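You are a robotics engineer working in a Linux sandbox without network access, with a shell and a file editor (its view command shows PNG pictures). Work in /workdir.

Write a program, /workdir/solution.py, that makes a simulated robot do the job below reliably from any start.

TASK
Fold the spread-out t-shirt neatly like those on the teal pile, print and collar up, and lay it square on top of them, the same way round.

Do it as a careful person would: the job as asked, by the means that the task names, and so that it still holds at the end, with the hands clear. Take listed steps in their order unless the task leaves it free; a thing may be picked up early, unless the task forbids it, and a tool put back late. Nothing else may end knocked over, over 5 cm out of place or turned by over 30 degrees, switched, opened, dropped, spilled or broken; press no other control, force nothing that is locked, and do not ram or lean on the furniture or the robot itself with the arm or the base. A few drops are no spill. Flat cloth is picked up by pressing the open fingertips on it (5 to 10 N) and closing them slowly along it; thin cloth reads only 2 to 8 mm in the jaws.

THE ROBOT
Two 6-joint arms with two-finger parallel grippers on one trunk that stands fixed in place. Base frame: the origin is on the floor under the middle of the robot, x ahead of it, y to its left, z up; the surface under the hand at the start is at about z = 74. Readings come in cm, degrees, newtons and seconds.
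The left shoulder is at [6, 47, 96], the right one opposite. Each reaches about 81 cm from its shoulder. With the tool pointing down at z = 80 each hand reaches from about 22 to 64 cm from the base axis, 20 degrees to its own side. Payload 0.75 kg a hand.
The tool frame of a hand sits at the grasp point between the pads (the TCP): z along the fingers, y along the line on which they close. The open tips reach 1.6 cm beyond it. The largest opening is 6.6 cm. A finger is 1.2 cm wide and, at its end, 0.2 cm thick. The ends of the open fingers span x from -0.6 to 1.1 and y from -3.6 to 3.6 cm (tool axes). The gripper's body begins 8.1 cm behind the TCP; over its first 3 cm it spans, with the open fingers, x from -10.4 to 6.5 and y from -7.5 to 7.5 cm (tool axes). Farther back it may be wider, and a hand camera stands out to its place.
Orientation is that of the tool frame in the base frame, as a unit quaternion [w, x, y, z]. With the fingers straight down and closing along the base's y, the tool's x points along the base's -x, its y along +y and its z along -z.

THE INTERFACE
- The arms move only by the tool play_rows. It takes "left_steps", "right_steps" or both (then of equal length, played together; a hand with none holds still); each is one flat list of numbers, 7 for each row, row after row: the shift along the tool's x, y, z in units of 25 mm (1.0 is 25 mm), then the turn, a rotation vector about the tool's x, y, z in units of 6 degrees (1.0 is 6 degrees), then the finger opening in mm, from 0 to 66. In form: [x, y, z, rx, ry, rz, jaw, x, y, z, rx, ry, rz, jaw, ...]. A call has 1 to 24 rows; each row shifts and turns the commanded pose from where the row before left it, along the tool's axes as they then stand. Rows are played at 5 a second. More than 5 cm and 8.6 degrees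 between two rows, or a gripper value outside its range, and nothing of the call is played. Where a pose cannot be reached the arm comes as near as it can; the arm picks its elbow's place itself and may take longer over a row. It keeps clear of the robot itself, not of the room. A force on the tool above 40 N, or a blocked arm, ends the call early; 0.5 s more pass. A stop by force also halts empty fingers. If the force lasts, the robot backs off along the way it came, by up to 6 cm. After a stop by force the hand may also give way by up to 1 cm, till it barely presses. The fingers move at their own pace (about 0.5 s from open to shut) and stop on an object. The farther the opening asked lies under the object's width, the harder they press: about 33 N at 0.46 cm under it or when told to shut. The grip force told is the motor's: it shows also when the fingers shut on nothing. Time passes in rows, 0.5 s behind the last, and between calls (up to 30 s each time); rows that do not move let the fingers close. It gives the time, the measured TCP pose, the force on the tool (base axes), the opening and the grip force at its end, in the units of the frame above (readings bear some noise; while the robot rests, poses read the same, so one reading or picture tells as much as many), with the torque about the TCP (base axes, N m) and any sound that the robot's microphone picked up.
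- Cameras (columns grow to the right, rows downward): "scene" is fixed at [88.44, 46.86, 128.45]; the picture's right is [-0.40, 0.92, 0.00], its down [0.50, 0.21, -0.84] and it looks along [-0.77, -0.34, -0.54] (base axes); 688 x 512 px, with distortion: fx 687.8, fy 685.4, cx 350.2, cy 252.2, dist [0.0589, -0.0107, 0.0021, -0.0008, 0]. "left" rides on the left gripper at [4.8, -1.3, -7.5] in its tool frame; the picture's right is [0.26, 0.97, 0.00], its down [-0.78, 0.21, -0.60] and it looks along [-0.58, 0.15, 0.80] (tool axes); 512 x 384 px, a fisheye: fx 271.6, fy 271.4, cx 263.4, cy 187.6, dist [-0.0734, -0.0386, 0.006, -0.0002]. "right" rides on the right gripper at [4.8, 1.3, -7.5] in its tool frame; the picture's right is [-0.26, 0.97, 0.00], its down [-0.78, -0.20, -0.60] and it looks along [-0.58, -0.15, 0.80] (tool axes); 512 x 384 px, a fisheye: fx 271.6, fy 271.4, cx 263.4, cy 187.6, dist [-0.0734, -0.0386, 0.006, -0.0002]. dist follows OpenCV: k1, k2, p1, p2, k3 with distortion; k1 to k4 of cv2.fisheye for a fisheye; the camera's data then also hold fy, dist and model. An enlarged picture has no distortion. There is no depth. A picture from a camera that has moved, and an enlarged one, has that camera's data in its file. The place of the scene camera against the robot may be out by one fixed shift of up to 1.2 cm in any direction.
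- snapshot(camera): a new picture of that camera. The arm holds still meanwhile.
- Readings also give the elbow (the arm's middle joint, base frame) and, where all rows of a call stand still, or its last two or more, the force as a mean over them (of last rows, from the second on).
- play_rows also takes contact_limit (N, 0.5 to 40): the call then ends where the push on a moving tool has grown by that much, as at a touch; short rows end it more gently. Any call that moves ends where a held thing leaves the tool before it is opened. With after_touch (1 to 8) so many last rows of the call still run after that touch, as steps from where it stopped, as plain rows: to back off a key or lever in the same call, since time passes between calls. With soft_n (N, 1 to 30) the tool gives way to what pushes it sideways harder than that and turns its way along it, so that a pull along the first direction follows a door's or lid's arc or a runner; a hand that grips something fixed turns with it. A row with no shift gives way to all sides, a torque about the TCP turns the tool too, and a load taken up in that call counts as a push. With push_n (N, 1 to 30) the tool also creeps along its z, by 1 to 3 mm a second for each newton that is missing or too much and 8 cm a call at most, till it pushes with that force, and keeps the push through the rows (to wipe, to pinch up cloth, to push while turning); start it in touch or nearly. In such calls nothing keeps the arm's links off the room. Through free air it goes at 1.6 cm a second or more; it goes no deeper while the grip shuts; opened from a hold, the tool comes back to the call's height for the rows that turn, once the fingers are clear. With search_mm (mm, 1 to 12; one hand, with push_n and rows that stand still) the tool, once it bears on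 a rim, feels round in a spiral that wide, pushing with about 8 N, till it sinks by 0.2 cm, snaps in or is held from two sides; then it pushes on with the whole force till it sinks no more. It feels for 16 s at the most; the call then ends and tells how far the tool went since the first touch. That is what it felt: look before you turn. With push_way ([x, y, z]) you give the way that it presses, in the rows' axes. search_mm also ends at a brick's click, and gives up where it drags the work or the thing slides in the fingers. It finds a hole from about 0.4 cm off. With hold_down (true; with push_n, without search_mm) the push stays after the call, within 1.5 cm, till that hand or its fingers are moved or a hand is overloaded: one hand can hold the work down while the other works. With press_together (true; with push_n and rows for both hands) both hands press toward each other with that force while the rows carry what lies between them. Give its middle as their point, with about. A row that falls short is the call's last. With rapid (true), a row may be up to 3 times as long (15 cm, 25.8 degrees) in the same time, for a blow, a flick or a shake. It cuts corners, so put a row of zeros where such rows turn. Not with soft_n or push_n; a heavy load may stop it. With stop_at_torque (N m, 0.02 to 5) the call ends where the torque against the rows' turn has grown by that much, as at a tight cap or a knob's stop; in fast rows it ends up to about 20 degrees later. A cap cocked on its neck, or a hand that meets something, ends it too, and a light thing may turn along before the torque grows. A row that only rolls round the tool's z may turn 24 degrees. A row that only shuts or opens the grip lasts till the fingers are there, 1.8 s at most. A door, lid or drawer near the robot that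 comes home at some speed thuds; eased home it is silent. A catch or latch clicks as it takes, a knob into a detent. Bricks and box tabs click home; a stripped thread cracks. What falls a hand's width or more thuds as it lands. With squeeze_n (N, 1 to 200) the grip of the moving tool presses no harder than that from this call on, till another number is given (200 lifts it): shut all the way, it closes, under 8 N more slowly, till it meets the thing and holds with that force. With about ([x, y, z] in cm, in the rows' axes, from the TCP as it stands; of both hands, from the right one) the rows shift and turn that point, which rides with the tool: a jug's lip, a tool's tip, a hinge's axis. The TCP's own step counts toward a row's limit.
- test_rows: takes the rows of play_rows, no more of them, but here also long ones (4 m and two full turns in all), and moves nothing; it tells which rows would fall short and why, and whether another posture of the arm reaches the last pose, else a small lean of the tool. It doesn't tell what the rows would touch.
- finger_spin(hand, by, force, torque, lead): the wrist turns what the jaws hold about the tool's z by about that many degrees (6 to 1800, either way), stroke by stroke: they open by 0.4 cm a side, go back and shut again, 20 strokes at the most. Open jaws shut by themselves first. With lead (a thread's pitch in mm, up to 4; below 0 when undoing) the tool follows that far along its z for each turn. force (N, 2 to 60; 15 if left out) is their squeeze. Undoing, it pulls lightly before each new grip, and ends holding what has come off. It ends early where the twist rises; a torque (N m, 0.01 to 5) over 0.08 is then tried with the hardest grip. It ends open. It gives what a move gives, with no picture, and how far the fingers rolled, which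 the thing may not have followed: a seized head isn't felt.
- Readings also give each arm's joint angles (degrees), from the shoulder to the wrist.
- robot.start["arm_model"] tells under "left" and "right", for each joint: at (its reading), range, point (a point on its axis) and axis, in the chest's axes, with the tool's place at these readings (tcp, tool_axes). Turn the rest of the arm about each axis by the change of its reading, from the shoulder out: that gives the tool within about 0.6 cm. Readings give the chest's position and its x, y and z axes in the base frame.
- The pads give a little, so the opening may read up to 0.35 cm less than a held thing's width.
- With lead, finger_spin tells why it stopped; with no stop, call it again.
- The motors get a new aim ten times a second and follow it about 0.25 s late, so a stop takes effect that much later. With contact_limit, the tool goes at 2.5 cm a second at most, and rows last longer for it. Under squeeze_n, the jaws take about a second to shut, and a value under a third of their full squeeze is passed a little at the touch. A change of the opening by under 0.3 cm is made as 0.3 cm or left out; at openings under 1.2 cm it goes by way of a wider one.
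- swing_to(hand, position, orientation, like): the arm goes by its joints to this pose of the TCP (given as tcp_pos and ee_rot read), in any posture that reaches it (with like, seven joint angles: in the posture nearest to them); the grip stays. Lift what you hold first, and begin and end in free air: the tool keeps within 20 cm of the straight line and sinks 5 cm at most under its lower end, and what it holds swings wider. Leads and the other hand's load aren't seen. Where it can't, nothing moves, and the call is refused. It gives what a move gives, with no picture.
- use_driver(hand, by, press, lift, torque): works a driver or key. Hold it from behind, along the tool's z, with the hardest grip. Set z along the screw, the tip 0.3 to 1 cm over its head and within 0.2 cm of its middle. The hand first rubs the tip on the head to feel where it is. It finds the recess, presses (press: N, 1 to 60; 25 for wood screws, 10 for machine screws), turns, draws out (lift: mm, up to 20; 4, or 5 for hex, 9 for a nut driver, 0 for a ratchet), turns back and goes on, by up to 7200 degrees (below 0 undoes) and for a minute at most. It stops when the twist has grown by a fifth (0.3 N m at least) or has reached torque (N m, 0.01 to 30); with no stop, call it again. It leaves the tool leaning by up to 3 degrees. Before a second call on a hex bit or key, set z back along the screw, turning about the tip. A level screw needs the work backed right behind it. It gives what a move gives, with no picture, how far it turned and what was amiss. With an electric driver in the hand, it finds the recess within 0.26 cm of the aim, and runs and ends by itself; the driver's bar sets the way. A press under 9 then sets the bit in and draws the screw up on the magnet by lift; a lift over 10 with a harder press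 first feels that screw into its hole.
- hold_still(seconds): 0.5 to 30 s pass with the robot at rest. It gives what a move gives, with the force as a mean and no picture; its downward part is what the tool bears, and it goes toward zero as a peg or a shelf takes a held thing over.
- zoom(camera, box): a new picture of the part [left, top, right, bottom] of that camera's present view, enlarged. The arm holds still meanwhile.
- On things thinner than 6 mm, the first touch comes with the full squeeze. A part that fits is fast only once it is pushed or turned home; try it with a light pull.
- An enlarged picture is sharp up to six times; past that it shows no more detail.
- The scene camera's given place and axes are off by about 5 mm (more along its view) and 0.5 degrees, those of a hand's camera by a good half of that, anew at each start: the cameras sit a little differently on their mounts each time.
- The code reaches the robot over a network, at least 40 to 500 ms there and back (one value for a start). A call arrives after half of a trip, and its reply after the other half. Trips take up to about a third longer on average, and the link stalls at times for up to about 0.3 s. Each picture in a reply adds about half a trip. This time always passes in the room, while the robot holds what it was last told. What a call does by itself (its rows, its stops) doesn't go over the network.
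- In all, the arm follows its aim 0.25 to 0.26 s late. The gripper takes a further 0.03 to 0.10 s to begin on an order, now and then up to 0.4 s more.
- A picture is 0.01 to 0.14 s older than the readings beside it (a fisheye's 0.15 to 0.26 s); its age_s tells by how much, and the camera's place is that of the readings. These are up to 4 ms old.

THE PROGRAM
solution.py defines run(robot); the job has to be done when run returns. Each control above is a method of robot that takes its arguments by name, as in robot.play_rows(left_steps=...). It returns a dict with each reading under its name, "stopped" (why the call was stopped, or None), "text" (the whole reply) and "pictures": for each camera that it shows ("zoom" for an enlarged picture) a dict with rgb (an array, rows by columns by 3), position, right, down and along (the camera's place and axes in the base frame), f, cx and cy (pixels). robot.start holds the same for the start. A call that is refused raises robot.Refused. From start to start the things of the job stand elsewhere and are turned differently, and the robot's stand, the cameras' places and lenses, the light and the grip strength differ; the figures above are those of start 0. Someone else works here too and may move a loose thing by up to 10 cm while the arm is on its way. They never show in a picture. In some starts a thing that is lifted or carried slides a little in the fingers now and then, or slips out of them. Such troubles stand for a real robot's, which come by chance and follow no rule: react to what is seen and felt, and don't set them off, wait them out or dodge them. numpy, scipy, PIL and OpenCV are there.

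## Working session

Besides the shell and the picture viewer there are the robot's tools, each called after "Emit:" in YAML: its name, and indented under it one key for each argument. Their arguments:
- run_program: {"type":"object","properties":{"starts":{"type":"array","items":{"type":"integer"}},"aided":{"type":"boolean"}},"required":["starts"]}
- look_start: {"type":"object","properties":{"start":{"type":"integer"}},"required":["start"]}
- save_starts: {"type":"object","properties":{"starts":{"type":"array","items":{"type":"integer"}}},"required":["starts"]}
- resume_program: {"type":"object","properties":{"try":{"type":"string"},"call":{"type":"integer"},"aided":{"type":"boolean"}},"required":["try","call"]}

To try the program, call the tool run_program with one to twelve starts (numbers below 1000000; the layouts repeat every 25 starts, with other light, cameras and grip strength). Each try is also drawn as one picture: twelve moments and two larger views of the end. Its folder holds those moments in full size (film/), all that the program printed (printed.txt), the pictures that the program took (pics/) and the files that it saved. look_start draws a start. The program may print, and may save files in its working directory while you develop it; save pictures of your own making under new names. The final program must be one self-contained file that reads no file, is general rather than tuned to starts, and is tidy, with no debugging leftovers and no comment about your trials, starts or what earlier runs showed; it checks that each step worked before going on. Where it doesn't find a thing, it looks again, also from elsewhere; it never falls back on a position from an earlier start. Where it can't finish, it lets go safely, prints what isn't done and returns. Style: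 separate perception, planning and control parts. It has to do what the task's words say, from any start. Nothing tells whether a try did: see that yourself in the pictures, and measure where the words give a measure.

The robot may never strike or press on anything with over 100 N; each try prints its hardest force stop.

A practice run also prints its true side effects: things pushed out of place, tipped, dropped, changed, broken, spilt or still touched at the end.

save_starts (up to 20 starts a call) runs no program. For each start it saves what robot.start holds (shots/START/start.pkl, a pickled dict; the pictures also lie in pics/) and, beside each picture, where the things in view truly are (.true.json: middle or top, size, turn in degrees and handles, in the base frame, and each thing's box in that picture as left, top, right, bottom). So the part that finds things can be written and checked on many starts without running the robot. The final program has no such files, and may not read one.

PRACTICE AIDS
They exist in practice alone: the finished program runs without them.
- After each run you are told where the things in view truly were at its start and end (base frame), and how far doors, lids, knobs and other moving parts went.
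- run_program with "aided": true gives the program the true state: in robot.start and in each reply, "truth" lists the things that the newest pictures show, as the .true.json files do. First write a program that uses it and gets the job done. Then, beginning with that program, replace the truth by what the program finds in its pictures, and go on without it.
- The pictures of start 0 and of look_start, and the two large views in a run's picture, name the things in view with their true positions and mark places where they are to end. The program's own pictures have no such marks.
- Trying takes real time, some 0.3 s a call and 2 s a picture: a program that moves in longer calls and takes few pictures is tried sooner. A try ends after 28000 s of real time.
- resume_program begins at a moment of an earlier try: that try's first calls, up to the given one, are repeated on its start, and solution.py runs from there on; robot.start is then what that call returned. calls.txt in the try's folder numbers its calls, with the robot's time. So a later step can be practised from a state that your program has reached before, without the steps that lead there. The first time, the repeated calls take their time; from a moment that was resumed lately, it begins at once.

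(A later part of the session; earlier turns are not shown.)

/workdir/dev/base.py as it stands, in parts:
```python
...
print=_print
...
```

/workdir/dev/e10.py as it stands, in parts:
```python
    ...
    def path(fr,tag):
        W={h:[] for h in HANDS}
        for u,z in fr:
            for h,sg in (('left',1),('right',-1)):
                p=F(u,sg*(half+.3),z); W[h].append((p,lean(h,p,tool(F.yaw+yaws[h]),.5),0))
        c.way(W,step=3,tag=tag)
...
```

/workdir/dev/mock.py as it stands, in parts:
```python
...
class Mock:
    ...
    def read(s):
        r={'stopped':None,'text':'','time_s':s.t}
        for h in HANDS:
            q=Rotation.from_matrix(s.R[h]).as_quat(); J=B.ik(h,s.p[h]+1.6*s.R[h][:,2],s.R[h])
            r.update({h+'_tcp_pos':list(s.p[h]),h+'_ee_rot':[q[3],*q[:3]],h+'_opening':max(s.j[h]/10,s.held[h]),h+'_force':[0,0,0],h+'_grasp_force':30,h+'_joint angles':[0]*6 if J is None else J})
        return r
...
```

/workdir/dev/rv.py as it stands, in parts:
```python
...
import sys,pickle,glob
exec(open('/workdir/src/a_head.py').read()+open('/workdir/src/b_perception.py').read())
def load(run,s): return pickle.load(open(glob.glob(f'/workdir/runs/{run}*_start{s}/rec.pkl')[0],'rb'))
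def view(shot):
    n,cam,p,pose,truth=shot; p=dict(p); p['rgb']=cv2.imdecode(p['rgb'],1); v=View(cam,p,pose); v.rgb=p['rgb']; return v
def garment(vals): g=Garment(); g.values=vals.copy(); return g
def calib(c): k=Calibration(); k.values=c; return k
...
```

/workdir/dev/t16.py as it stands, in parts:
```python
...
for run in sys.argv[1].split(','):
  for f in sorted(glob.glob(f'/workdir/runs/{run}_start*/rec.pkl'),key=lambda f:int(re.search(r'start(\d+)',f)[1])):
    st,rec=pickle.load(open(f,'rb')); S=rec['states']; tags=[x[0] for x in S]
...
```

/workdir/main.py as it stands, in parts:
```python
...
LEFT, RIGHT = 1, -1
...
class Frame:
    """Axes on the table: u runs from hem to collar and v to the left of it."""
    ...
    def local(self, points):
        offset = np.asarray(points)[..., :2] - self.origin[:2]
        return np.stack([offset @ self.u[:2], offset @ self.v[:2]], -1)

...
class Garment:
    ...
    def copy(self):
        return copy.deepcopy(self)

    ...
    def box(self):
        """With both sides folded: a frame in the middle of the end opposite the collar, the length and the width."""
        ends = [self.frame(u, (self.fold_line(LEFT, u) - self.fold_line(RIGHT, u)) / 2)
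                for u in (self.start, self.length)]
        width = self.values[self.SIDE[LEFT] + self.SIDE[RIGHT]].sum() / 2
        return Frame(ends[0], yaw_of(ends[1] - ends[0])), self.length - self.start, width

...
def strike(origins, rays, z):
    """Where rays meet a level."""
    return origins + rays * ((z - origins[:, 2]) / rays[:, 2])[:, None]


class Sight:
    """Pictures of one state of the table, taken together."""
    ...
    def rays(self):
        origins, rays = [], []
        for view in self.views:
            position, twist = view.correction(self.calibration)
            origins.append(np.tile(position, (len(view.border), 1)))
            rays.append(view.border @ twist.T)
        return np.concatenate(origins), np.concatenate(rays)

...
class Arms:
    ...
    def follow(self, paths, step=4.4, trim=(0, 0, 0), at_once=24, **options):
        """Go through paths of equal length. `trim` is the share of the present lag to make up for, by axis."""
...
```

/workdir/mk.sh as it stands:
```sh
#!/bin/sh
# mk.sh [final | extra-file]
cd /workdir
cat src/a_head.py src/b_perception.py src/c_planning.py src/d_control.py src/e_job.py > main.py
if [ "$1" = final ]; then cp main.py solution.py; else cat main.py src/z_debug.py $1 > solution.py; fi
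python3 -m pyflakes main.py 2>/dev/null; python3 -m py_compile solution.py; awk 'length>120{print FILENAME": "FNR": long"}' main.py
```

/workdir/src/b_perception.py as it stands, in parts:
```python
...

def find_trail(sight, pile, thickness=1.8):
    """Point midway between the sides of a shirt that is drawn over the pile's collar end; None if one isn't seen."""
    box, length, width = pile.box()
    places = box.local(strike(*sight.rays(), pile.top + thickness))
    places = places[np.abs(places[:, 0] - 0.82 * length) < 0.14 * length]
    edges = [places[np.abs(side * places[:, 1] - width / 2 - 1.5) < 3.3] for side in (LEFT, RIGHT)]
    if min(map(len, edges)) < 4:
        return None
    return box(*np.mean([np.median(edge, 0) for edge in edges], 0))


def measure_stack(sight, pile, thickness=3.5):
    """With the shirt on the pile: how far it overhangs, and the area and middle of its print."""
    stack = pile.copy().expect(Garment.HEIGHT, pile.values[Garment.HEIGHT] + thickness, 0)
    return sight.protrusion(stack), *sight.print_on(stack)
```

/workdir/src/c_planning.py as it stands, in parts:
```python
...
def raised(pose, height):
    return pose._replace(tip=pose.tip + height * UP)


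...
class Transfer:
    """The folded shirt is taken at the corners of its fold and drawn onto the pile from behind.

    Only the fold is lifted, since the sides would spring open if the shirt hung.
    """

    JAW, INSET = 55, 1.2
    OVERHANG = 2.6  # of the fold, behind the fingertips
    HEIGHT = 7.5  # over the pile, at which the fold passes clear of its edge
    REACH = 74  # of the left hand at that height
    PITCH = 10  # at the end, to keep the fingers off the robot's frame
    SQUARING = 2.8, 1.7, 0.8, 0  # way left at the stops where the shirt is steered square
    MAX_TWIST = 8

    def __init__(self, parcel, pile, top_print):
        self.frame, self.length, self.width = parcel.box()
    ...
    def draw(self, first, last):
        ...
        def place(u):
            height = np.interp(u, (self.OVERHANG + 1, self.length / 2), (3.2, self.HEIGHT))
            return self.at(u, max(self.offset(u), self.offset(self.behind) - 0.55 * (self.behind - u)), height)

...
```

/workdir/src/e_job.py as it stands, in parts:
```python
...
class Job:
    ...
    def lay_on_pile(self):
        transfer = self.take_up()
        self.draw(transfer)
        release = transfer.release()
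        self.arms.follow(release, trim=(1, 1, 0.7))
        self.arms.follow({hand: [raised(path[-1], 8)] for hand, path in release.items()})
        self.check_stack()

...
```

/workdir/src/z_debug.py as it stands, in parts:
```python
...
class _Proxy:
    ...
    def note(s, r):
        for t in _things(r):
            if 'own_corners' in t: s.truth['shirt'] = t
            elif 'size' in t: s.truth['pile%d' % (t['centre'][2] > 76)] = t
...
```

View /workdir/pics/s.png

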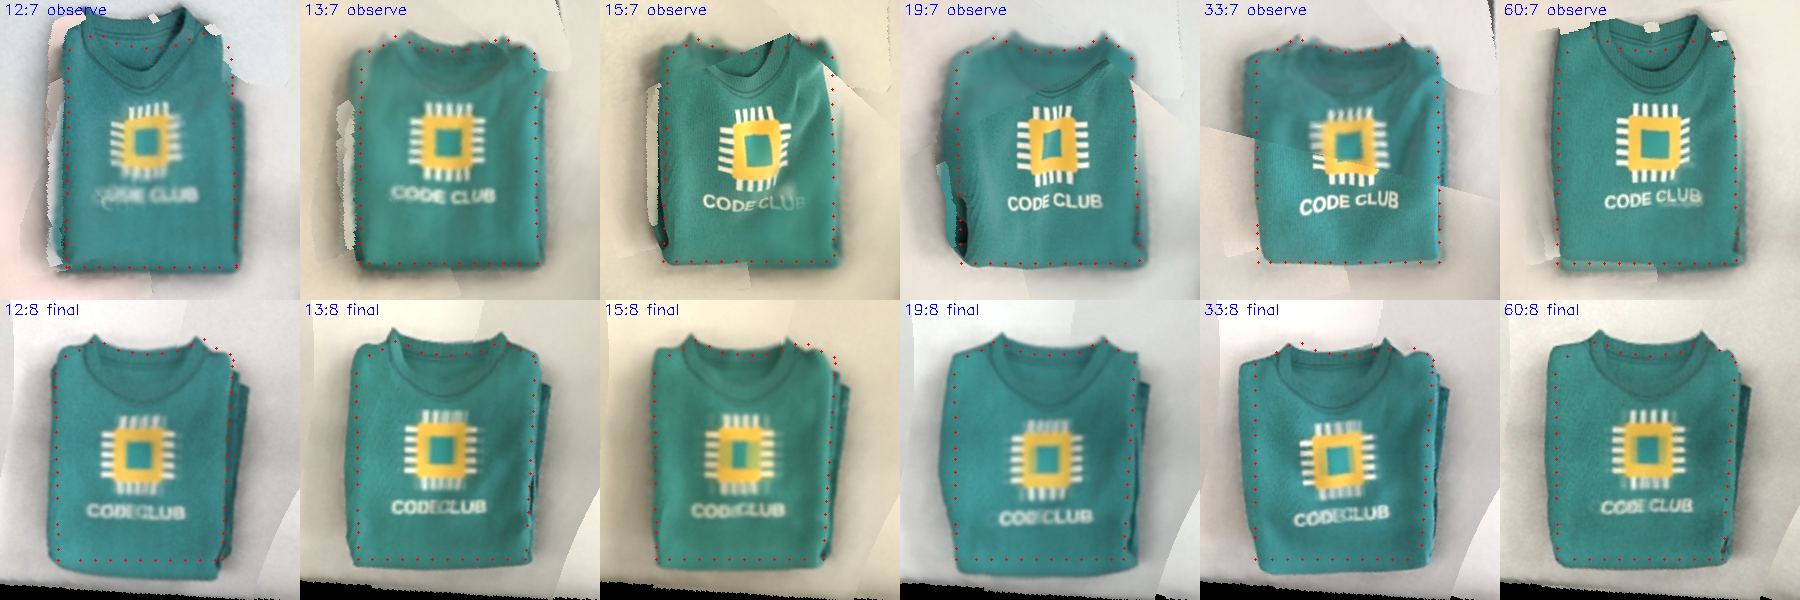

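```bash
cd /workdir && for s in 19 13; do grep -h -A2 -E "carry<draw_leg|lay_on_pile<run rows=4" runs/038_start$s/log.txt | grep -v "^--" | cut -c1-110 | tail -15; done; python3 - <<'E'
import sys; sys.path.insert(0,'/workdir/dev')
from rv import *
ims=[]
for s in ('19','13','60'):
    st,rec=load('038',s); ims.append(cv2.resize(cv2.imdecode(rec['shots'][-4][2]['rgb'],1)[...,::-1],None,fx=.8,fy=.8))
cv2.imwrite('/workdir/pics/s.png',np.hstack(ims))
E
```

```text
[129 t=195.8 real=925] carry<draw_leg<<genexpr> rows=4 
    l p=[ 27.7 -20.3  82.1] dp=[ 0.2  0.5 -1.3] tilt=35 F=[-3.  5.  0.] op=0.76 g=7.3 q=[67, 65, 0, 33, 19, 50
    r p=[ 27.8 -34.9  82.1] dp=[ 0.5 -0.1  0.1] tilt=12 F=[1. 1. 1.] op=0.81 g=33.3 q=[19, 3, 0, 136, 14, 48, 
[132 t=197.9 real=958] carry<draw_leg<<genexpr> rows=2 
    l p=[ 26.  -20.3  80.4] dp=[ 0.4  0.5 -1.5] tilt=34 F=[ 4. -5.  2.] op=0.76 g=8.1 q=[68, 66, 0, 35, 19, 49
    r p=[ 26.4 -34.7  80.9] dp=[ 0.4 -0.2 -0. ] tilt=13 F=[1. 1. 1.] op=0.81 g=32.9 q=[21, 3, 0, 139, 14, 45, 
[135 t=199.8 real=987] carry<draw_leg<<genexpr> rows=2 
    l p=[ 25.2 -20.2  80.3] dp=[ 1.5  0.7 -1.4] tilt=32 F=[ 5. -8.  4.] op=0.78 g=9.2 q=[69, 66, 0, 35, 17, 50
    r p=[ 26.1 -34.7  80.5] dp=[ 0.3 -0.2 -0.1] tilt=13 F=[0. 0. 2.] op=0.81 g=32.5 q=[22, 4, 0, 138, 14, 45, 
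[138 t=201.7 real=1014] carry<draw_leg<<genexpr> rows=2 
    l p=[ 24.1 -20.3  80.2] dp=[ 2.4  0.9 -1.4] tilt=31 F=[ 5. -8.  4.] op=0.78 g=9.4 q=[71, 65, 0, 35, 15, 50
    r p=[ 25.5 -34.7  80.3] dp=[ 0.2 -0.3 -0.4] tilt=13 F=[ 3.  2. -2.] op=0.81 g=32.7 q=[22, 4, 0, 139, 14, 4
[139 t=203.5 real=1038] lay_on_pile<run rows=4 
    l p=[ 21.6 -20.7  80.1] dp=[ 0.7  0.6 -1.3] tilt=30 F=[-1.  4.  2.] op=2.81 g=0.6 q=[73, 65, 0, 35, 15, 51
    r p=[ 25.6 -34.6  80.3] dp=[ 0.2 -0.3 -0.2] tilt=13 F=[ 1. -0.  0.] op=2.81 g=0.4 q=[22, 4, 0, 139, 14, 45
[129 t=165.6 real=816] carry<draw_leg<<genexpr> rows=4 
    l p=[ 27.2 -19.9  82.8] dp=[-0.2  0.2 -0.8] tilt=36 F=[-1. -2. -0.] op=0.66 g=21.8 q=[67, 63, 0, 34, 21, 5
    r p=[ 27.6 -34.4  82.3] dp=[ 0.4  0.2 -0.1] tilt=13 F=[1. 4. 1.] op=0.66 g=21.7 q=[20, 2, 0, 136, 14, 48, 
[132 t=166.8 real=838] carry<draw_leg<<genexpr> rows=2 
    l p=[ 25.4 -20.2  81.1] dp=[-0.   0.1 -0.7] tilt=34 F=[ 1. -5.  2.] op=0.66 g=22.0 q=[68, 64, 0, 34, 20, 5
    r p=[ 26.6 -34.6  81.2] dp=[ 0.4  0.1 -0.1] tilt=13 F=[1. 4. 0.] op=0.66 g=22.1 q=[21, 3, 0, 137, 14, 46, 
[135 t=168.0 real=863] carry<draw_leg<<genexpr> rows=2 
    l p=[ 24.4 -20.1  80.7] dp=[ 0.4  0.3 -0.7] tilt=33 F=[-2.  4.  1.] op=0.66 g=21.6 q=[69, 64, 0, 34, 19, 5
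    r p=[ 26.1 -34.5  80.9] dp=[ 0.4  0.1 -0.2] tilt=13 F=[1. 4. 1.] op=0.66 g=22.2 q=[21, 4, 0, 138, 14, 45, 
[138 t=169.2 real=892] carry<draw_leg<<genexpr> rows=2 
    l p=[ 23.9 -20.1  80.1] dp=[ 1.3  0.4 -1.3] tilt=32 F=[ 4. -7.  3.] op=0.66 g=21.9 q=[70, 65, 0, 34, 18, 5
    r p=[ 25.2 -34.6  80.6] dp=[ 0.3  0.1 -0.4] tilt=13 F=[ 4.  4. -2.] op=0.66 g=22.1 q=[22, 3, 0, 139, 14, 4
[139 t=170.8 real=914] lay_on_pile<run rows=4 
    l p=[ 22.  -20.2  80.3] dp=[ 0.2  0.5 -1.2] tilt=31 F=[-2.  6.  1.] op=2.76 g=0.4 q=[72, 65, 0, 33, 17, 54
    r p=[ 25.2 -34.8  80.6] dp=[ 0.2 -0.2 -0.3] tilt=13 F=[ 2.  1. -0.] op=2.76 g=0.1 q=[22, 3, 0, 139, 14, 45
```

```bash
cd /workdir && cat > dev/t19.py <<'E'
import sys; sys.path.insert(0,'/workdir/dev')
from rv import *
rows=[]
for s in sys.argv[2].split(','):
    st,rec=load(sys.argv[1],s); S=rec['states']; tags=[x[0] for x in S]; k=tags.index('final'); A=S[k-1]; pile=garment(A[3]); cal=calib(A[4]); box,L,W=pile.box(); ims=[]
    for x in [rec['shots'][i] for i in (-8,-7,-4,-3)]:
        v=view(x); im=v.rgb[...,::-1].copy(); og,r=Sight([v],cal).rays(); q=box.local(strike(og,r,pile.top+1.8))
        px=cv2.fisheye.projectPoints((v.border@v.axes).reshape(-1,1,3),np.zeros(3),np.zeros(3),v.lens,v.distortion)[0].reshape(-1,2)
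        use=(abs(q[:,0]-.82*L)<.14*L)&(abs(abs(q[:,1])-W/2-1.5)<3.3)
        for p,u in zip(px,use): cv2.circle(im,tuple(int(c) for c in p),2 if u else 1,(0,0,255) if u else (255,0,0),-1)
        print(s,x[1],q[use].round(1)[::6].tolist()); ims.append(cv2.resize(im[:260],None,fx=.8,fy=.8))
    rows.append(np.hstack(ims))
cv2.imwrite('/workdir/pics/s.png',np.vstack(rows))
E
python3 dev/t19.py 038 19,18; grep -h -A2 -E "pinch|take_up" runs/038_start19/log.txt | grep -v "^--" | cut -c1-90 | tail -13
```

```text
19 left [[21.1, 7.0], [19.4, 7.6], [18.4, 8.3], [16.4, -7.3]]
19 right [[20.4, -11.3]]
19 left [[19.2, 7.8], [17.5, 8.5], [15.9, 8.6]]
19 right [[21.1, -10.8]]
18 left []
18 right [[20.1, -7.8]]
18 left [[20.8, 9.5], [18.4, 9.7]]
18 right [[16.4, -8.8]]
    r p=[43.2 -8.6 75.7] dp=[ 0.2 -0.1 -0.2] tilt=9 F=[1. 0. 1.] op=5.4 g=0.1 q=[43, 45, 0
[124 t=186.9 real=790] press<pinch<take rows=14 
    l p=[43.6  5.8 75.9] dp=[0.  0.  0.5] tilt=10 F=[-4.  4.  8.] op=0.78 g=8.4 q=[44, 50,
    r p=[43.8 -8.2 74.9] dp=[ 0.   0.4 -0.7] tilt=9 F=[-4. -4.  9.] op=0.86 g=33.1 q=[43, 
[125 t=187.8 real=806] pinch<take<grasp rows=1 
    l p=[43.5  5.9 76.4] dp=[-0.5  0.1 -0.9] tilt=9 F=[-4.  2.  2.] op=0.78 g=8.2 q=[44, 5
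    r p=[43.2 -8.8 75.2] dp=[-0.7 -0.2 -2. ] tilt=8 F=[ 3.  5. -2.] op=0.84 g=32.9 q=[43, 
[126 t=190.2 real=841] carry<take_up<lay_on_pile rows=8 
    l p=[45.  -6.3 84.2] dp=[-0.1  0.4 -0.8] tilt=23 F=[-1.  0.  0.] op=0.76 g=8.0 q=[51, 
    r p=[ 45.4 -21.1  83.4] dp=[-0.1 -0.  -1.5] tilt=7 F=[ 5.  4. -1.] op=0.84 g=33.5 q=[3
[127 t=191.9 real=864] carry<take_up<lay_on_pile rows=4 
    l p=[ 44.8 -15.5  83.7] dp=[-0.5  0.2 -1.2] tilt=42 F=[-1.  1.  2.] op=0.76 g=7.3 q=[5
    r p=[ 45.6 -29.9  83.7] dp=[-0.1  0.2 -1.2] tilt=8 F=[ 5.  2. -2.] op=0.84 g=32.5 q=[1
```

View /workdir/pics/s.png

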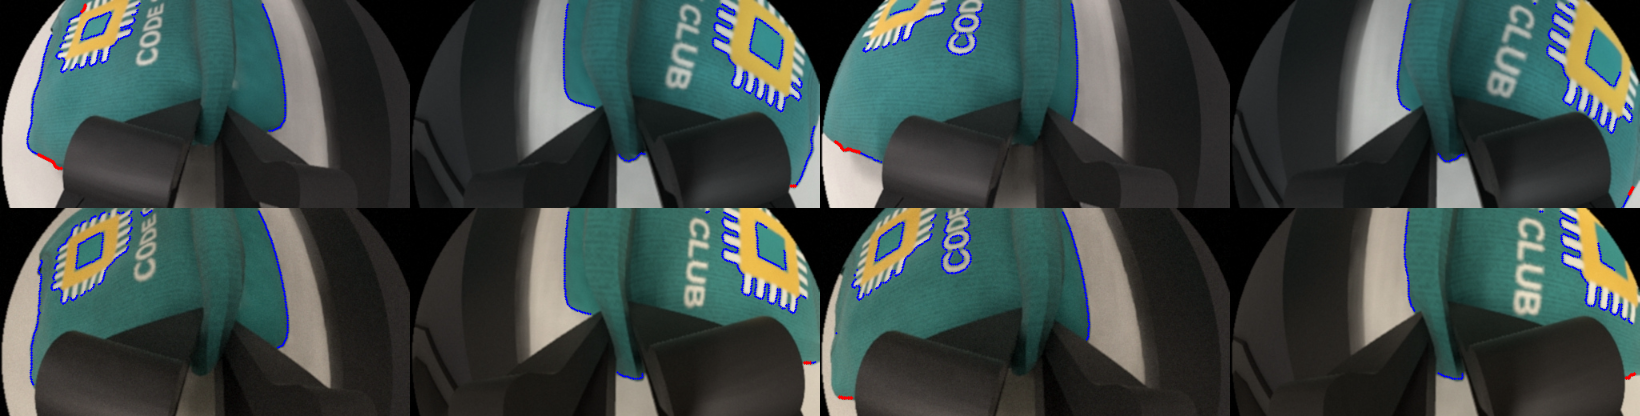

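```bash
cd /workdir && python3 - <<'E'
def sub(p,a,b):
    s=open(p).read(); assert s.count(a)==1,(p,a); open(p,'w').write(s.replace(a,b))
p='src/b_perception.py'; s=open(p).read(); i=s.index('def find_trail('); j=s.index('def measure_stack(')
open(p,'w').write(s[:i]+'''def find_trail(sight, pile, thickness=1.8):
    """Point midway between the sides of a shirt that is drawn over the pile's collar end; None if one isn't seen.

    The sight holds the left and the right hand's picture, each of which shows the side next to that hand.
    """
    box, length, width = pile.box()
    edges = []
    for view, side in zip(sight.views, (LEFT, RIGHT)):
        u, v = box.local(strike(*Sight([view], sight.calibration).rays(), pile.top + thickness)).T
        outward = side * v[(0.68 * length < u) & (u < length) & (side * v > width / 2 - 1.8)]
        if len(outward) < 3:
            return None
        edges.append(side * np.percentile(outward, 60))
    return box(0.82 * length, np.mean(edges))


'''+s[j:])
sub('src/c_planning.py',"(3.2, self.HEIGHT))","(4.2, self.HEIGHT))")
sub('src/e_job.py',"self.arms.follow(release, trim=(1, 1, 0.7))\n        self.arms.follow({hand: [raised(path[-1], 8)]","self.arms.follow(release, trim=(0, 1, 0.7))\n        self.arms.follow({hand: [raised(path[-1], 8)]")
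E
cat > dev/t18.py <<'E'
import sys,re,glob; sys.path.insert(0,'/workdir/dev')
from rv import *
for run,idx in (('034',(-8,-6,-4)),('038',(-8,-6,-4))):
  for f in sorted(glob.glob(f'/workdir/runs/{run}_start*/rec.pkl')):
    st,rec=pickle.load(open(f,'rb')); sh=rec['shots']; S=rec['states']; tags=[x[0] for x in S]; k=tags.index('final'); A=S[k-1]
    pile=garment(A[3]); cal=calib(A[4]); box=pile.box()[0]; o=''
    for i in idx:
        p=find_trail(Sight([view(x) for x in sh[i:i+2]],cal),pile); T=sh[i+1][4]['shirt']
        o+=' | %5.1f vs %5.1f'%(np.nan if p is None else box.local(p)[1],box.local((np.mean(T['own_corners'][:2],0)+T['neck'])/2)[1])
    print(f[14:25],o)
E
python3 dev/t18.py; ./mk.sh; python3 dev/mock.py 2>&1 | grep -v "^call [0-9]* gap" | tail -4
```

```text
034_start12  |  -0.3 vs  -0.8 |   0.1 vs  -0.7 |   0.0 vs  -0.8
034_start13  |  -1.5 vs  -2.7 |  -1.0 vs  -2.0 |  -1.1 vs  -2.3
034_start17  |   nan vs  -1.2 |  -0.3 vs  -1.4 |  -0.4 vs  -1.5
034_start18  |   nan vs  -0.1 |   0.7 vs  -0.1 |   0.6 vs  -0.2
034_start19  |   nan vs  -2.4 |  -1.3 vs  -2.2 |  -1.4 vs  -2.4
034_start60  |  -2.1 vs  -3.1 |  -1.6 vs  -3.0 |  -1.7 vs  -3.2
038_start12  |   0.5 vs   0.5 |   0.6 vs   0.5 |   0.4 vs   0.2
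038_start13  |  -0.6 vs  -1.2 |  -0.3 vs  -0.9 |  -0.0 vs  -0.5
038_start15  |  -0.3 vs  -0.2 |   0.1 vs   0.3 |   0.3 vs   0.5
038_start18  |  -0.1 vs   0.6 |   0.8 vs   0.5 |   0.5 vs   0.2
038_start19  |  -0.9 vs  -3.5 |  -1.1 vs  -3.2 |  -0.6 vs  -2.9
038_start33  |  -0.8 vs  -1.1 |  -0.4 vs  -0.8 |   0.2 vs   0.0
038_start34  |  -0.4 vs  -0.5 |  -0.0 vs  -0.2 |   0.1 vs  -0.1
038_start60  |  -1.1 vs  -2.2 |  -0.2 vs  -1.0 |  -0.1 vs  -0.8
Stopped: the shirt doesn't lie print up on the pile. Not done: lay it on the pile.
time 169.60000000000008 calls 72
Stopped: the shirt doesn't lie print up on the pile. Not done: lay it on the pile.
time 171.50000000000006 calls 73
```

Emit:
run_program:
  starts: [13,16,17,18,19,21,33,60]
  aided: true

```text
start 13: the program ran to its end; ended at 184 s after 144 calls; force stops 0; side effects: none; picture: runs/039_start13/film.png
truly, at the start (base frame, cm): spread teal t-shirt middle [45.3, 12.8, 74.2], its own corners (two of the hem, then the upper outer ends) [[24.6, -6.8, 74.2], [20.2, 26.2, 74.2], [53.4, 39.3, 74.3], [60.0, -10.7, 74.3]], the middle of its top edge [65.4, 15.5, 74.2], 100% lying open; folded teal t-shirt middle [33.1, -27.5, 77.1], turned -89.0 degrees; folded teal t-shirt middle [33.0, -28.3, 75.0], turned -91.0 degrees
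truly, at the end (base frame, cm): spread teal t-shirt middle [31.2, -27.3, 79.3], its own corners (two of the hem, then the upper outer ends) [[39.0, -25.1, 79.1], [40.0, -29.7, 79.1], [35.0, -21.8, 79.5], [34.9, -31.6, 79.1]], the middle of its top edge [42.8, -27.1, 78.3], 28% lying open; folded teal t-shirt middle [33.1, -27.5, 77.1], turned -89.0 degrees; folded teal t-shirt middle [33.0, -28.3, 75.0], turned -91.0 degrees
The shirt is folded and lies on the pile.

start 16: the program ran to its end; ended at 257 s after 145 calls; force stops 0; side effects: none; picture: runs/039_start16/film.png
truly, at the start (base frame, cm): spread teal t-shirt middle [43.2, 16.1, 74.2], its own corners (two of the hem, then the upper outer ends) [[18.2, 2.4, 74.2], [22.2, 35.4, 74.2], [57.6, 39.8, 74.3], [51.6, -10.3, 74.3]], the middle of its top edge [63.3, 13.7, 74.2], 100% lying open; folded teal t-shirt middle [33.1, -27.5, 77.1], turned -89.0 degrees; folded teal t-shirt middle [33.0, -28.3, 75.0], turned -91.0 degrees
truly, at the end (base frame, cm): spread teal t-shirt middle [31.3, -27.5, 79.3], its own corners (two of the hem, then the upper outer ends) [[39.8, -25.9, 79.2], [39.0, -29.4, 78.9], [34.7, -20.6, 79.5], [34.8, -32.3, 79.0]], the middle of its top edge [43.0, -26.9, 78.4], 27% lying open; folded teal t-shirt middle [33.1, -27.5, 77.1], turned -89.0 degrees; folded teal t-shirt middle [33.0, -28.3, 75.0], turned -91.0 degrees
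The shirt is folded and lies on the pile.

start 17: the program ran to its end; ended at 218 s after 144 calls; force stops 0; side effects: none; picture: runs/039_start17/film.png
truly, at the start (base frame, cm): spread teal t-shirt middle [46.5, 13.8, 74.2], its own corners (two of the hem, then the upper outer ends) [[25.2, -5.2, 74.2], [21.7, 27.9, 74.2], [55.3, 40.1, 74.3], [60.6, -10.1, 74.3]], the middle of its top edge [66.7, 15.9, 74.2], 100% lying open; folded teal t-shirt middle [33.1, -27.5, 77.1], turned -89.0 degrees; folded teal t-shirt middle [33.0, -28.3, 75.0], turned -91.0 degrees
truly, at the end (base frame, cm): spread teal t-shirt middle [30.7, -27.3, 79.5], its own corners (two of the hem, then the upper outer ends) [[39.0, -25.8, 79.3], [39.5, -29.0, 79.0], [34.1, -21.6, 79.5], [30.5, -31.1, 79.1]], the middle of its top edge [42.6, -26.7, 78.3], 27% lying open; folded teal t-shirt middle [33.1, -27.5, 77.1], turned -89.0 degrees; folded teal t-shirt middle [33.0, -28.3, 75.0], turned -91.0 degrees
The shirt is folded and lies on the pile.

start 18: the program ran to its end; ended at 194 s after 144 calls; force stops 0; side effects: none; picture: runs/039_start18/film.png
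truly, at the start (base frame, cm): spread teal t-shirt middle [43.5, 15.4, 74.2], its own corners (two of the hem, then the upper outer ends) [[19.0, 0.9, 74.2], [21.9, 34.0, 74.2], [57.1, 39.6, 74.3], [52.7, -10.7, 74.3]], the middle of its top edge [63.7, 13.7, 74.2], 100% lying open; folded teal t-shirt middle [33.1, -27.5, 77.1], turned -89.0 degrees; folded teal t-shirt middle [33.0, -28.3, 75.0], turned -91.0 degrees
truly, at the end (base frame, cm): spread teal t-shirt middle [31.4, -28.1, 79.3], its own corners (two of the hem, then the upper outer ends) [[38.0, -26.8, 79.0], [38.2, -30.6, 79.1], [35.8, -21.3, 79.5], [36.5, -33.0, 79.1]], the middle of its top edge [44.0, -28.2, 78.3], 29% lying open; folded teal t-shirt middle [33.1, -27.5, 77.1], turned -89.0 degrees; folded teal t-shirt middle [33.0, -28.3, 75.0], turned -91.0 degrees
The shirt is folded and lies on the pile.

start 19: the program ran to its end; ended at 217 s after 144 calls; force stops 0; side effects: none; picture: runs/039_start19/film.png
truly, at the start (base frame, cm): spread teal t-shirt middle [45.5, 15.0, 74.2], its own corners (two of the hem, then the upper outer ends) [[27.4, -7.1, 74.2], [18.8, 25.1, 74.2], [50.1, 42.3, 74.3], [63.1, -6.5, 74.3]], the middle of its top edge [65.1, 20.2, 74.2], 100% lying open; folded teal t-shirt middle [33.1, -27.5, 77.1], turned -89.0 degrees; folded teal t-shirt middle [33.0, -28.3, 75.0], turned -91.0 degrees
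truly, at the end (base frame, cm): spread teal t-shirt middle [30.9, -26.8, 79.3], its own corners (two of the hem, then the upper outer ends) [[39.0, -25.7, 79.0], [40.1, -31.0, 79.1], [34.1, -21.4, 79.8], [30.9, -29.3, 78.6]], the middle of its top edge [42.8, -26.8, 78.3], 29% lying open; folded teal t-shirt middle [33.1, -27.5, 77.1], turned -89.0 degrees; folded teal t-shirt middle [33.0, -28.3, 75.0], turned -91.0 degrees
The shirt is folded and lies on the pile.

start 21: the program ran to its end; ended at 254 s after 145 calls; force stops 0; side effects: none; picture: runs/039_start21/film.png
truly, at the start (base frame, cm): spread teal t-shirt middle [44.1, 21.9, 74.2], its own corners (two of the hem, then the upper outer ends) [[19.9, 6.7, 74.2], [22.1, 40.0, 74.2], [57.2, 46.3, 74.3], [53.9, -4.1, 74.3]], the middle of its top edge [64.4, 20.5, 74.2], 100% lying open; folded teal t-shirt middle [33.1, -22.5, 77.1], turned -89.0 degrees; folded teal t-shirt middle [33.0, -23.3, 75.0], turned -91.0 degrees
truly, at the end (base frame, cm): spread teal t-shirt middle [31.1, -22.5, 79.4], its own corners (two of the hem, then the upper outer ends) [[40.1, -21.7, 79.2], [39.9, -25.7, 79.1], [35.0, -16.0, 79.6], [30.1, -23.7, 79.5]], the middle of its top edge [42.7, -22.4, 78.3], 28% lying open; folded teal t-shirt middle [33.1, -22.5, 77.1], turned -89.0 degrees; folded teal t-shirt middle [33.0, -23.3, 75.0], turned -91.0 degrees
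The shirt is folded and lies on the pile.

start 33: the program ran to its end; ended at 228 s after 144 calls; force stops 0; side effects: none; picture: runs/039_start33/film.png
truly, at the start (base frame, cm): spread teal t-shirt middle [45.2, 12.0, 74.2], its own corners (two of the hem, then the upper outer ends) [[21.8, -4.3, 74.2], [22.3, 29.0, 74.2], [57.0, 37.1, 74.3], [56.3, -13.4, 74.3]], the middle of its top edge [65.5, 11.7, 74.2], 100% lying open; folded teal t-shirt middle [33.1, -27.5, 77.1], turned -89.0 degrees; folded teal t-shirt middle [33.0, -28.3, 75.0], turned -91.0 degrees
truly, at the end (base frame, cm): spread teal t-shirt middle [30.8, -27.1, 79.4], its own corners (two of the hem, then the upper outer ends) [[39.1, -26.1, 79.2], [38.5, -28.7, 79.1], [35.5, -21.7, 80.0], [29.7, -28.9, 78.6]], the middle of its top edge [42.9, -26.0, 78.3], 28% lying open; folded teal t-shirt middle [33.1, -27.5, 77.1], turned -89.0 degrees; folded teal t-shirt middle [33.0, -28.3, 75.0], turned -91.0 degrees
The shirt is folded and lies on the pile.

start 60: the program ran to its end; ended at 188 s after 144 calls; force stops 0; side effects: none; picture: runs/039_start60/film.png
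truly, at the start (base frame, cm): spread teal t-shirt middle [43.5, 16.8, 74.2], its own corners (two of the hem, then the upper outer ends) [[18.9, 2.4, 74.2], [22.0, 35.6, 74.2], [57.3, 40.9, 74.3], [52.6, -9.4, 74.3]], the middle of its top edge [63.7, 14.9, 74.2], 100% lying open; folded teal t-shirt middle [33.1, -27.5, 77.1], turned -89.0 degrees; folded teal t-shirt middle [33.0, -28.3, 75.0], turned -91.0 degrees
truly, at the end (base frame, cm): spread teal t-shirt middle [31.2, -27.0, 79.3], its own corners (two of the hem, then the upper outer ends) [[37.9, -24.6, 79.0], [37.8, -27.9, 78.8], [36.4, -21.5, 79.8], [34.5, -31.4, 79.3]], the middle of its top edge [43.7, -26.5, 78.3], 29% lying open; folded teal t-shirt middle [33.1, -27.5, 77.1], turned -89.0 degrees; folded teal t-shirt middle [33.0, -28.3, 75.0], turned -91.0 degrees
The shirt is folded and lies on the pile.
```

```bash
cd /workdir && for s in 13 16 17 18 19 21 33 60; do echo $s $(grep -h -E "STEER|STACK" runs/039_start$s/log.txt | sed 's/STEER//; s/true mid.hem.neck//; s/  */ /g');  grep -h -A2 -E "carry<draw_leg|lay_on_pile<run rows=4" runs/039_start$s/log.txt | grep -E "^ +[lr] p" | tail -4 | sed 's/ tilt.*F=/ F=/; s/ op=.*//; s/  */ /g' | tr '\n' ' '; echo; done; python3 dev/t16.py 039 | cut -c1-150; cat runs/039_start*/log.txt | grep -c ">>"
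```

```text
13 [18. -0.92] twist 3.4 [-0.4 -1.5 -1.8] [18. -0.52] twist 5.4 [-0.3 -1.2 -1.3] [18. -0.11] twist 5.8 [-0.1 -0.8 -0.7] STACK out 1.4 print 49 [9.3 0.7]
 l p=[ 23.5 -20.1 80.6] dp=[ 0.2 0.7 -2.6] F=[ 5. -12. -0.]  r p=[ 25.5 -34.6 81.8] dp=[ 0.1 0.1 -0.3] F=[ 4. 4. -2.]  l p=[ 23.4 -20.3 80.8] dp=[-0.1 0.7 -1.6] F=[-2. 3. 0.]  r p=[ 25.8 -34.7 80.8] dp=[ 0.3 -0.1 -0.1] F=[1. 0. 2.] 
16 [18.18 -0.31] twist 1.2 [-0.3 -1. -0.5] [18.18 -0.15] twist 1.7 [-0.2 -0.9 -0.4] [18.18 0.11] twist 1.3 [-0.1 -0.6 -0. ] STACK out 1.1 print 59 [8.7 0.4]
 l p=[ 24.5 -20.5 80.9] dp=[ 0. 0.3 -1.6] F=[ 2. -8. 1.]  r p=[ 25.5 -35. 81.7] dp=[ 0. -0.1 -0.3] F=[ 3. 4. -2.]  l p=[ 24.5 -20.3 80.5] dp=[ 0. 0.5 -1.1] F=[-3. 8. 1.]  r p=[ 25.9 -35.1 80.7] dp=[ 0.3 -0.3 0. ] F=[1. 0. 2.] 
17 [17.84 -1.08] twist 4.0 [-0.4 -1.6 -1.3] [17.84 -0.65] twist 6.5 [-0.4 -1.2 -0.9] [17.84 -0.11] twist 6.9 [-0. -0.7 -0.3] STACK out 1.4 print 52 [8.5 0.5]
 l p=[ 25. -20.6 81.7] dp=[ 0.4 0.1 -1. ] F=[-2. 5. 1.]  r p=[ 27.3 -34.8 81.7] dp=[ 0.1 -0. -0.3] F=[ 2. 4. -2.]  l p=[ 25.1 -20.5 80.6] dp=[ 0.1 0.2 -0.9] F=[-1. 1. 2.]  r p=[ 27.5 -35. 80.9] dp=[ 0.1 -0.3 -0. ] F=[-0. -0. 1.] 
18 None twist 0.0 [ 0. -0.9 -0.7] [18.87 0.26] twist -0.9 [ 0.1 -0.7 -0.4] [18.87 0.17] twist -1.5 [ 0.1 -0.7 -0.4] STACK out 1.4 print 62 [ 9.7 -0.1]
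 l p=[ 23.6 -21. 81. ] dp=[ 0.5 0.5 -1.5] F=[-2. 4. 1.]  r p=[ 24. -35.5 81.7] dp=[ 0.2 -0.1 -0.4] F=[ 3. 2. -2.]  l p=[ 24. -21.2 80.4] dp=[ 0.3 0.3 -1.1] F=[-1. 2. 1.]  r p=[ 24. -35.6 80.6] dp=[ 0.2 -0.2 -0.1] F=[-0. 0. 1.] 
19 [18.15 -0.25] twist 0.9 [ 0.1 -2.2 -1. ] [18.15 -0.01] twist 1.0 [ 0.2 -1.9 -0.5] [18.15 -0.15] twist 1.5 [ 0.2 -1.7 -0.4] STACK out 2.1 print 52 [8.9 1.1]
 l p=[ 24.3 -20.2 81.5] dp=[ 0.3 0.6 -1.4] F=[-2. 7. 0.]  r p=[ 25.1 -34.4 81.5] dp=[ 0.3 -0.2 -0.4] F=[ 2. 2. -1.]  l p=[ 24.3 -20.3 80.4] dp=[ 0.1 0.5 -0.9] F=[-1. 1. 2.]  r p=[ 25.5 -34.5 80.6] dp=[ 0.4 -0.1 -0. ] F=[1. 0. 2.] 
21 [18.13 -0.59] twist 2.2 [-0.2 -2.2 -1.1] [18.13 -0.22] twist 3.0 [-0. -1.8 -0.6] [18.13 0.14] twist 2.5 [ 0.2 -1.4 -0.1] STACK out 1.1 print 61 [8.2 0.4]
 l p=[ 23.8 -15.5 80.7] dp=[ 0.7 0.7 -2.2] F=[-0. 1. -0.]  r p=[ 24.8 -30.1 81.3] dp=[ 0.1 -0.2 -0.6] F=[ 2. 2. -2.]  l p=[ 24.3 -16.1 80.9] dp=[ 0.4 0.3 -1.1] F=[-2. 5. 1.]  r p=[ 25.1 -30.2 80.7] dp=[ 0.1 -0.3 -0.2] F=[-0. 0. 1.] 
33 [18.34 -0.79] twist 2.9 [-0.4 -1.6 -0.8] [18.34 -0.29] twist 3.9 [-0.1 -1. -0. ] [18.34 0.02] twist 3.8 [ 0. -0.8 0.4] STACK out 1.5 print 54 [8.5 0.7]
 l p=[ 23.7 -20.3 81.2] dp=[ 0.5 0.5 -1.7] F=[ 2. -7. 1.]  r p=[ 25.4 -34.7 81.9] dp=[ 0.2 -0. -0.2] F=[ 2. 3. -1.]  l p=[ 23.9 -20.3 80.6] dp=[ 0. 0.5 -1.4] F=[-2. 3. 1.]  r p=[ 25.7 -34.8 81.1] dp=[ 0.2 -0.2 0.2] F=[-0. -0. 1.] 
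60 [18.53 -0.22] twist 0.8 [ 0.1 0.3 -0.4] [18.53 -0.15] twist 1.3 [ 0. 0.4 -0.3] [18.53 0.23] twist 0.5 [0.2 0.7 0.2] STACK out 1.1 print 51 [9.9 0.8]
 l p=[ 24.3 -20.2 80.8] dp=[ 0.1 0.6 -1.7] F=[ 2. -8. 1.]  r p=[ 24.9 -34.6 81.6] dp=[ 0.1 -0.1 -0.4] F=[ 3. 3. -1.]  l p=[ 24.3 -20.2 80.4] dp=[ 0.1 0.6 -1.3] F=[-2. 6. 2.]  r p=[ 25. -34.6 80.7] dp=[ 0.2 -0. 0. ] F=[0. 0. 2.] 
039  13 fold L/R [ 0.8  0.4] collar L/R [ 1.   1.1] print [ 9.5  0.2] pile print [ 8.9  0.4] true mid/hem/neck [ 0.2 -0.   0.2] print err 0.46
039  16 fold L/R [ 0.5  0.3] collar L/R [ 0.4  1.1] print [ 9.2  0.1] pile print [ 8.8  0.4] true mid/hem/neck [ 0.  -0.3  0.4] print err 0.10
039  17 fold L/R [ 0.8  0.5] collar L/R [ 0.7  1.3] print [ 8.8 -0.1] pile print [ 8.7  0.4] true mid/hem/neck [ 0.2 -0.   0.6] print err 0.27
039  18 fold L/R [ 0.3  0.9] collar L/R [ 0.2  1.1] print [ 9.8 -0.6] pile print [ 9.1  0.4] true mid/hem/neck [-0.6 -1.3 -0.9] print err -0.51
039  19 fold L/R [ 1.7  0.4] collar L/R [ 1.6  1.1] print [ 9.1  0.4] pile print [ 8.4  0.3] true mid/hem/neck [ 0.7 -1.   0.5] print err 0.34
039  21 fold L/R [ 0.9  0.3] collar L/R [ 0.3  0.9] print [ 8.5 -0.2] pile print [ 8.5  0.4] true mid/hem/neck [ 0.  -1.3 -0.1] print err -0.11
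039  33 fold L/R [ 1.1  0.6] collar L/R [ 1.   1.2] print [ 8.8  0.2] pile print [ 8.7  0.4] true mid/hem/neck [ 0.4  0.   1.3] print err 0.33
039  60 fold L/R [ 1.   0.4] collar L/R [ 0.8  1.1] print [ 9.8  0.6] pile print [ 8.9  0.4] true mid/hem/neck [ 0.5  1.2  0.8] print err 0.33
[ 0.9  0.5  0.8  1.1  0.1  0.4  0.2 -0.3  0.4  0.1] [ 0.4  0.2  0.4  0.1  0.4  0.   0.4  0.8  0.6  0.3]
0
```

```bash
cd /workdir && cat > dev/t20.py <<'E'
import sys,re,glob; sys.path.insert(0,'/workdir/dev')
from rv import *
np.set_printoptions(linewidth=220,suppress=True,precision=1,sign=' ')
for run in sys.argv[1].split(','):
  rows=[]
  for f in sorted(glob.glob(f'/workdir/runs/{run}_start*/rec.pkl')):
    st,rec=pickle.load(open(f,'rb')); S=rec['states']; tags=[x[0] for x in S]; B=S[tags.index('final')]; T=B[5]['shirt']; P=B[5]['pile1']; F=Frame(P['centre'],P['yaw']+90)
    C=F.local(np.array(T['corners'])); near=C[C[:,0]<0]; far=C[C[:,0]>0]; near=near[np.argsort(-near[:,1])]; far=far[np.argsort(-far[:,1])]
    rows.append(np.r_[near[:,0],far[:,0],near[:,1],far[:,1],F.local(T['neck'])[0],T['top_z']])
    if run==sys.argv[1][-3:]: print(f[14:25],rows[-1])
  R=np.array(rows); print(run,'near u, far u, near v, far v, neck, top\n   mean',R.mean(0),'\n   std ',R.std(0))
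print(P,list(T))
E
python3 dev/t20.py 029,034,038,039
```

```text
029 near u, far u, near v, far v, neck, top
   mean [-10.4 -10.8   9.7   9.9   8.3  -8.9   8.5  -9.5  10.4  81.6] 
   std  [ 0.5  0.3  0.6  0.5  0.4  0.5  1.   0.7  0.3  0.2]
034 near u, far u, near v, far v, neck, top
   mean [-10.5 -11.1  10.1   9.6   8.   -8.8   7.7  -9.8  10.5  81.9] 
   std  [ 0.8  0.3  0.7  0.5  0.5  0.3  1.1  1.1  0.3  0.3]
038 near u, far u, near v, far v, neck, top
   mean [-11.4 -10.8   9.4  10.2   8.1  -9.    9.2  -8.3  10.5  81.7] 
   std  [ 0.4  0.6  0.6  0.4  0.5  0.7  0.7  0.5  0.3  0.2]
039_start13 [-12.1 -11.    8.5   9.7   8.2  -9.2  10.1  -8.5   9.7  81.2]
039_start16 [-11.3 -11.4   9.1   9.8   8.1  -8.5   9.   -8.    9.9  81.5]
039_start17 [-12.1 -11.    8.5   9.4   7.4  -8.7   9.2  -8.2   9.5  81.9]
039_start18 [-11.6 -12.1  10.2  10.7   7.5  -8.9   8.6  -8.3  10.9  81.3]
039_start19 [-10.7 -11.1   9.1   9.6   9.4  -8.8   9.3  -8.1   9.7  81.4]
039_start21 [-11.3 -10.8   9.2   9.2   8.1  -8.3   8.4  -8.7   9.6  81.6]
039_start33 [-12.3 -11.2   8.5   9.8   7.8  -8.5   9.9  -8.1   9.8  81.6]
039_start60 [-11.1 -11.3  10.   10.4   8.8  -8.1   9.5  -7.5  10.6  81.4]
039 near u, far u, near v, far v, neck, top
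   mean [-11.5 -11.2   9.1   9.8   8.2  -8.6   9.3  -8.1  10.   81.5] 
   std  [ 0.5  0.4  0.6  0.5  0.6  0.3  0.5  0.3  0.5  0.2]
{'name': 'folded teal t-shirt', 'centre': [33.1, -27.5, 77.1], 'size': [18.9, 22.9, 2.1], 'yaw': -89.0, 'tilt': 0, 'foot_top_z': [76.1, 78.2]} ['name', 'centre', 'corners', 'top_z', 'own_corners', 'lies_open', 'neck']
```

```bash
cd /workdir && sed -i 's/    OVERHANG = 2.6  # of the fold/    OVERHANG = 3.0  # of the fold/' src/c_planning.py && cat dev/inj.py && sed -n '/^class Transfer/,$p' src/c_planning.py
```

```text
# fault injection: (site, nth call from it, hand, share of rows)
_FAULTS = {33.24: ('fold_across', 0, 'left', .3), 33.12: ('fold_across', 0, 'right', .6), 42.73: ('fold_across', 0, 'left', 1),
           39.48: ('fold_across', 1, 'right', .25), 41.87: ('fold_across', 1, 'left', .45), 38.13: ('fold_across', 1, 'right', .6),
           34.11: ('fold_across', 1, 'left', .85), 35.16: ('take_up', 0, 'right', .9), 35.39: ('fold_side', 1, 'left', .6),
           35.87: ('<genexpr>', 0, 'left', .2), 40.51: ('belief', (0, -4, 0)), 36.91: ('belief', (5, 3, 0))}
_F = {}
_call0 = Arms._call
def _call(self, batch, options):
    import sys
    f = sys._getframe(1); names = []
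    while f: names.append(f.f_code.co_name); f = f.f_back
    site = None
    if names[1] == 'follow':
        if names[2] == 'carry': site = names[3]
    fault = _F.get('fault')
    if fault and site == fault[0]:
        _F['n'] = _F.get('n', -1) + 1
        if _F['n'] == fault[1]:
            k = max(int(round(fault[3] * len(batch))), 1); hand = fault[2]
            _call0(self, batch[:k], options); last = batch[k - 1]
            log('    >> INJECT', fault, 'row', k, 'of', len(batch))
            _call0(self, [{**last, hand: last[hand]._replace(jaw=22)}] * 5, {})
            _call0(self, [{**last, hand: raised(last[hand], 1.)}] * 4, {})
            return k, 'the held thing left the tool'
    return _call0(self, batch, options)
Arms._call = _call
_fs, _tu = Job.fold_side, Job.take_up
def fold_side(self, side):
    if 0:
        f = self.shirt.frame; self.shirt.place(Frame(f.origin + (-3 * side, 6 * side, 0), f.yaw)); log('    >> INJECT belief')
    _fs(self, side)
def take_up(self):
    if _F.get('fault', [0])[0] == 'belief':
        f = self.pile.frame; self.pile.place(Frame(f.origin + _F['fault'][1], f.yaw)); log('    >> INJECT pile belief')
    return _tu(self)
Job.fold_side, Job.take_up = fold_side, take_up
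_run2 = run
def run(robot):
    x = robot.start['left_tcp_pos'][0]
    k = min(_FAULTS, key=lambda k: abs(k - x))
    if abs(k - x) < .06: _F['fault'] = _FAULTS[k]
    log('VARIANT', _F)
    _run2(robot)
class Transfer:
    """The folded shirt is taken at the corners of its fold and drawn onto the pile from behind.

    Only the fold is lifted, since the sides would spring open if the shirt hung.
    """

    JAW, INSET = 55, 1.2
    OVERHANG = 3.0  # of the fold, behind the fingertips
    HEIGHT = 7.5  # over the pile, at which the fold passes clear of its edge
    REACH = 74  # of the left hand at that height
    PITCH = 10  # at the end, to keep the fingers off the robot's frame
    SQUARING = 2.8, 1.7, 0.8, 0  # way left at the stops where the shirt is steered square
    MAX_TWIST = 8

    def __init__(self, parcel, pile, top_print):
        self.frame, self.length, self.width = parcel.box()
        poses = side_by_side(self.frame, [(self.INSET, TABLE + 1.3)], self.JAW)
        self.grips = {hand: Grip(path[0], self.frame.u * 0.9, 0.4) for hand, path in poses.items()}
        box, length, _ = pile.box()
        start = (length - self.length) / 2
        start += max(NEAREST_X - 1.6 - box(start + self.OVERHANG, 0)[0], 0)
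        self.target = Frame(box(start, np.clip(box.local(top_print)[1], -1, 1)), box.yaw)
        self.top, self.behind, self.twist = pile.top, length - start + 1.5, 0.0

    def offset(self, u):
        """How far to the left of its target the fold has to stay for the left hand to reach it."""
        along, across = self.target.local(SHOULDER["left"]) - (u, HALF_SPAN)
        return max(across - np.sqrt(max(self.REACH ** 2 - along ** 2, 0)), 0)

    def within_reach(self):
        return abs(wrap(self.target.yaw - self.frame.yaw)) < 45 and self.offset(self.OVERHANG) < 1.5

    def at(self, u, v, height, jaw=0):
        pitch = np.interp(u, (self.OVERHANG + 3, self.length / 2), (self.PITCH, 0))
        frame = Frame(self.target(u, v), self.target.yaw + self.twist)
        return side_by_side(frame, [(0, self.top + height)], jaw, pitch=pitch)

    def round_the_corner(self):
        start = Frame(self.frame(self.INSET + 0.9, 0), self.frame.yaw)
        beside = min(self.target.local(start.origin)[1], self.width + 2)
        corner = Frame(self.target(self.behind, beside), self.target.yaw)
        rising = [side_by_side(start.toward(corner, share), [(0, self.top + self.HEIGHT * share)])
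                  for share in (0.4, 1)]
        return joined(*rising, self.at(self.behind, self.offset(self.behind), self.HEIGHT))

    def place_of(self, tips):
        return self.target.local(list(tips.values())).mean(0)

    def legs(self, tips):
        """What is left of the way over the pile, as pairs of places along it."""
        start = np.clip(self.place_of(tips)[0], self.OVERHANG + 0.5, self.behind)
        ends = [start] + [u for u in (self.length / 2, *np.add(self.OVERHANG, self.SQUARING)) if u < start]
        return list(zip(ends, ends[1:]))

    def draw(self, first, last):
        """One leg of the way, which runs over the pile's far edge to its axis and down along that."""
        def place(u):
            height = np.interp(u, (self.OVERHANG + 1, self.length / 2), (4.2, self.HEIGHT))
            return self.at(u, max(self.offset(u), self.offset(self.behind) - 0.55 * (self.behind - u)), height)

        return joined(*map(place, np.linspace(first, last, int((first - last) / 2.2) + 3)[1:]))

    def covers_pile(self, u):
        return u <= self.OVERHANG + self.SQUARING[0]

    def steer(self, trail):
        """Turn the held fold, so that a point on the trailing shirt's axis comes onto the pile's."""
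        if trail is not None:
            off = yaw_of(self.target.local(trail) - (self.OVERHANG, 0))
            self.twist = np.clip(self.twist - off, -self.MAX_TWIST, self.MAX_TWIST)

    def set_down(self, tips):
        """The way down to the pile from where the hands are, and grips on the fold as it then lies."""
        u, v = self.place_of(tips)
        u = max(u - 1.5, self.OVERHANG)
        poses = self.at(u, v, 1.3, self.JAW)
        return self.at(u, v, 3.2), {hand: Grip(path[0], self.target.u * 0.9) for hand, path in poses.items()}

    def release(self):
        return joined(*[self.at(self.OVERHANG, 0, 2.9, jaw) for jaw in (0, 28, 28, 28)])
```

```bash
cd /workdir && grep -h VARIANT runs/031_start{25,26,27,28,29,30}/log.txt; python3 - <<'E'
s=open('/workdir/dev/inj.py').read(); i=s.index('_FAULTS = {'); j=s.index('_F = {}')
open('/workdir/dev/inj2.py','w').write(s[:i]+'''_FAULTS = {33.24: ('fold_across', 0, 'left', .3), 33.12: ('fold_across', 0, 'right', .6), 42.73: ('draw_leg', 0, 'left', .6),
           39.48: ('draw_leg', 1, 'right', .5), 41.87: ('draw_leg', 3, 'left', .5), 38.13: ('fold_across', 1, 'right', .3)}
'''+s[j:])
E
./mk.sh dev/inj2.py
```

```text
VARIANT {'fault': ('fold_across', 0, 'left', 0.3)}
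VARIANT {'fault': ('fold_across', 0, 'right', 0.6)}
VARIANT {'fault': ('fold_across', 0, 'left', 1)}
VARIANT {'fault': ('fold_across', 1, 'right', 0.25)}
VARIANT {'fault': ('fold_across', 1, 'left', 0.45)}
VARIANT {'fault': ('fold_across', 1, 'right', 0.6)}
```

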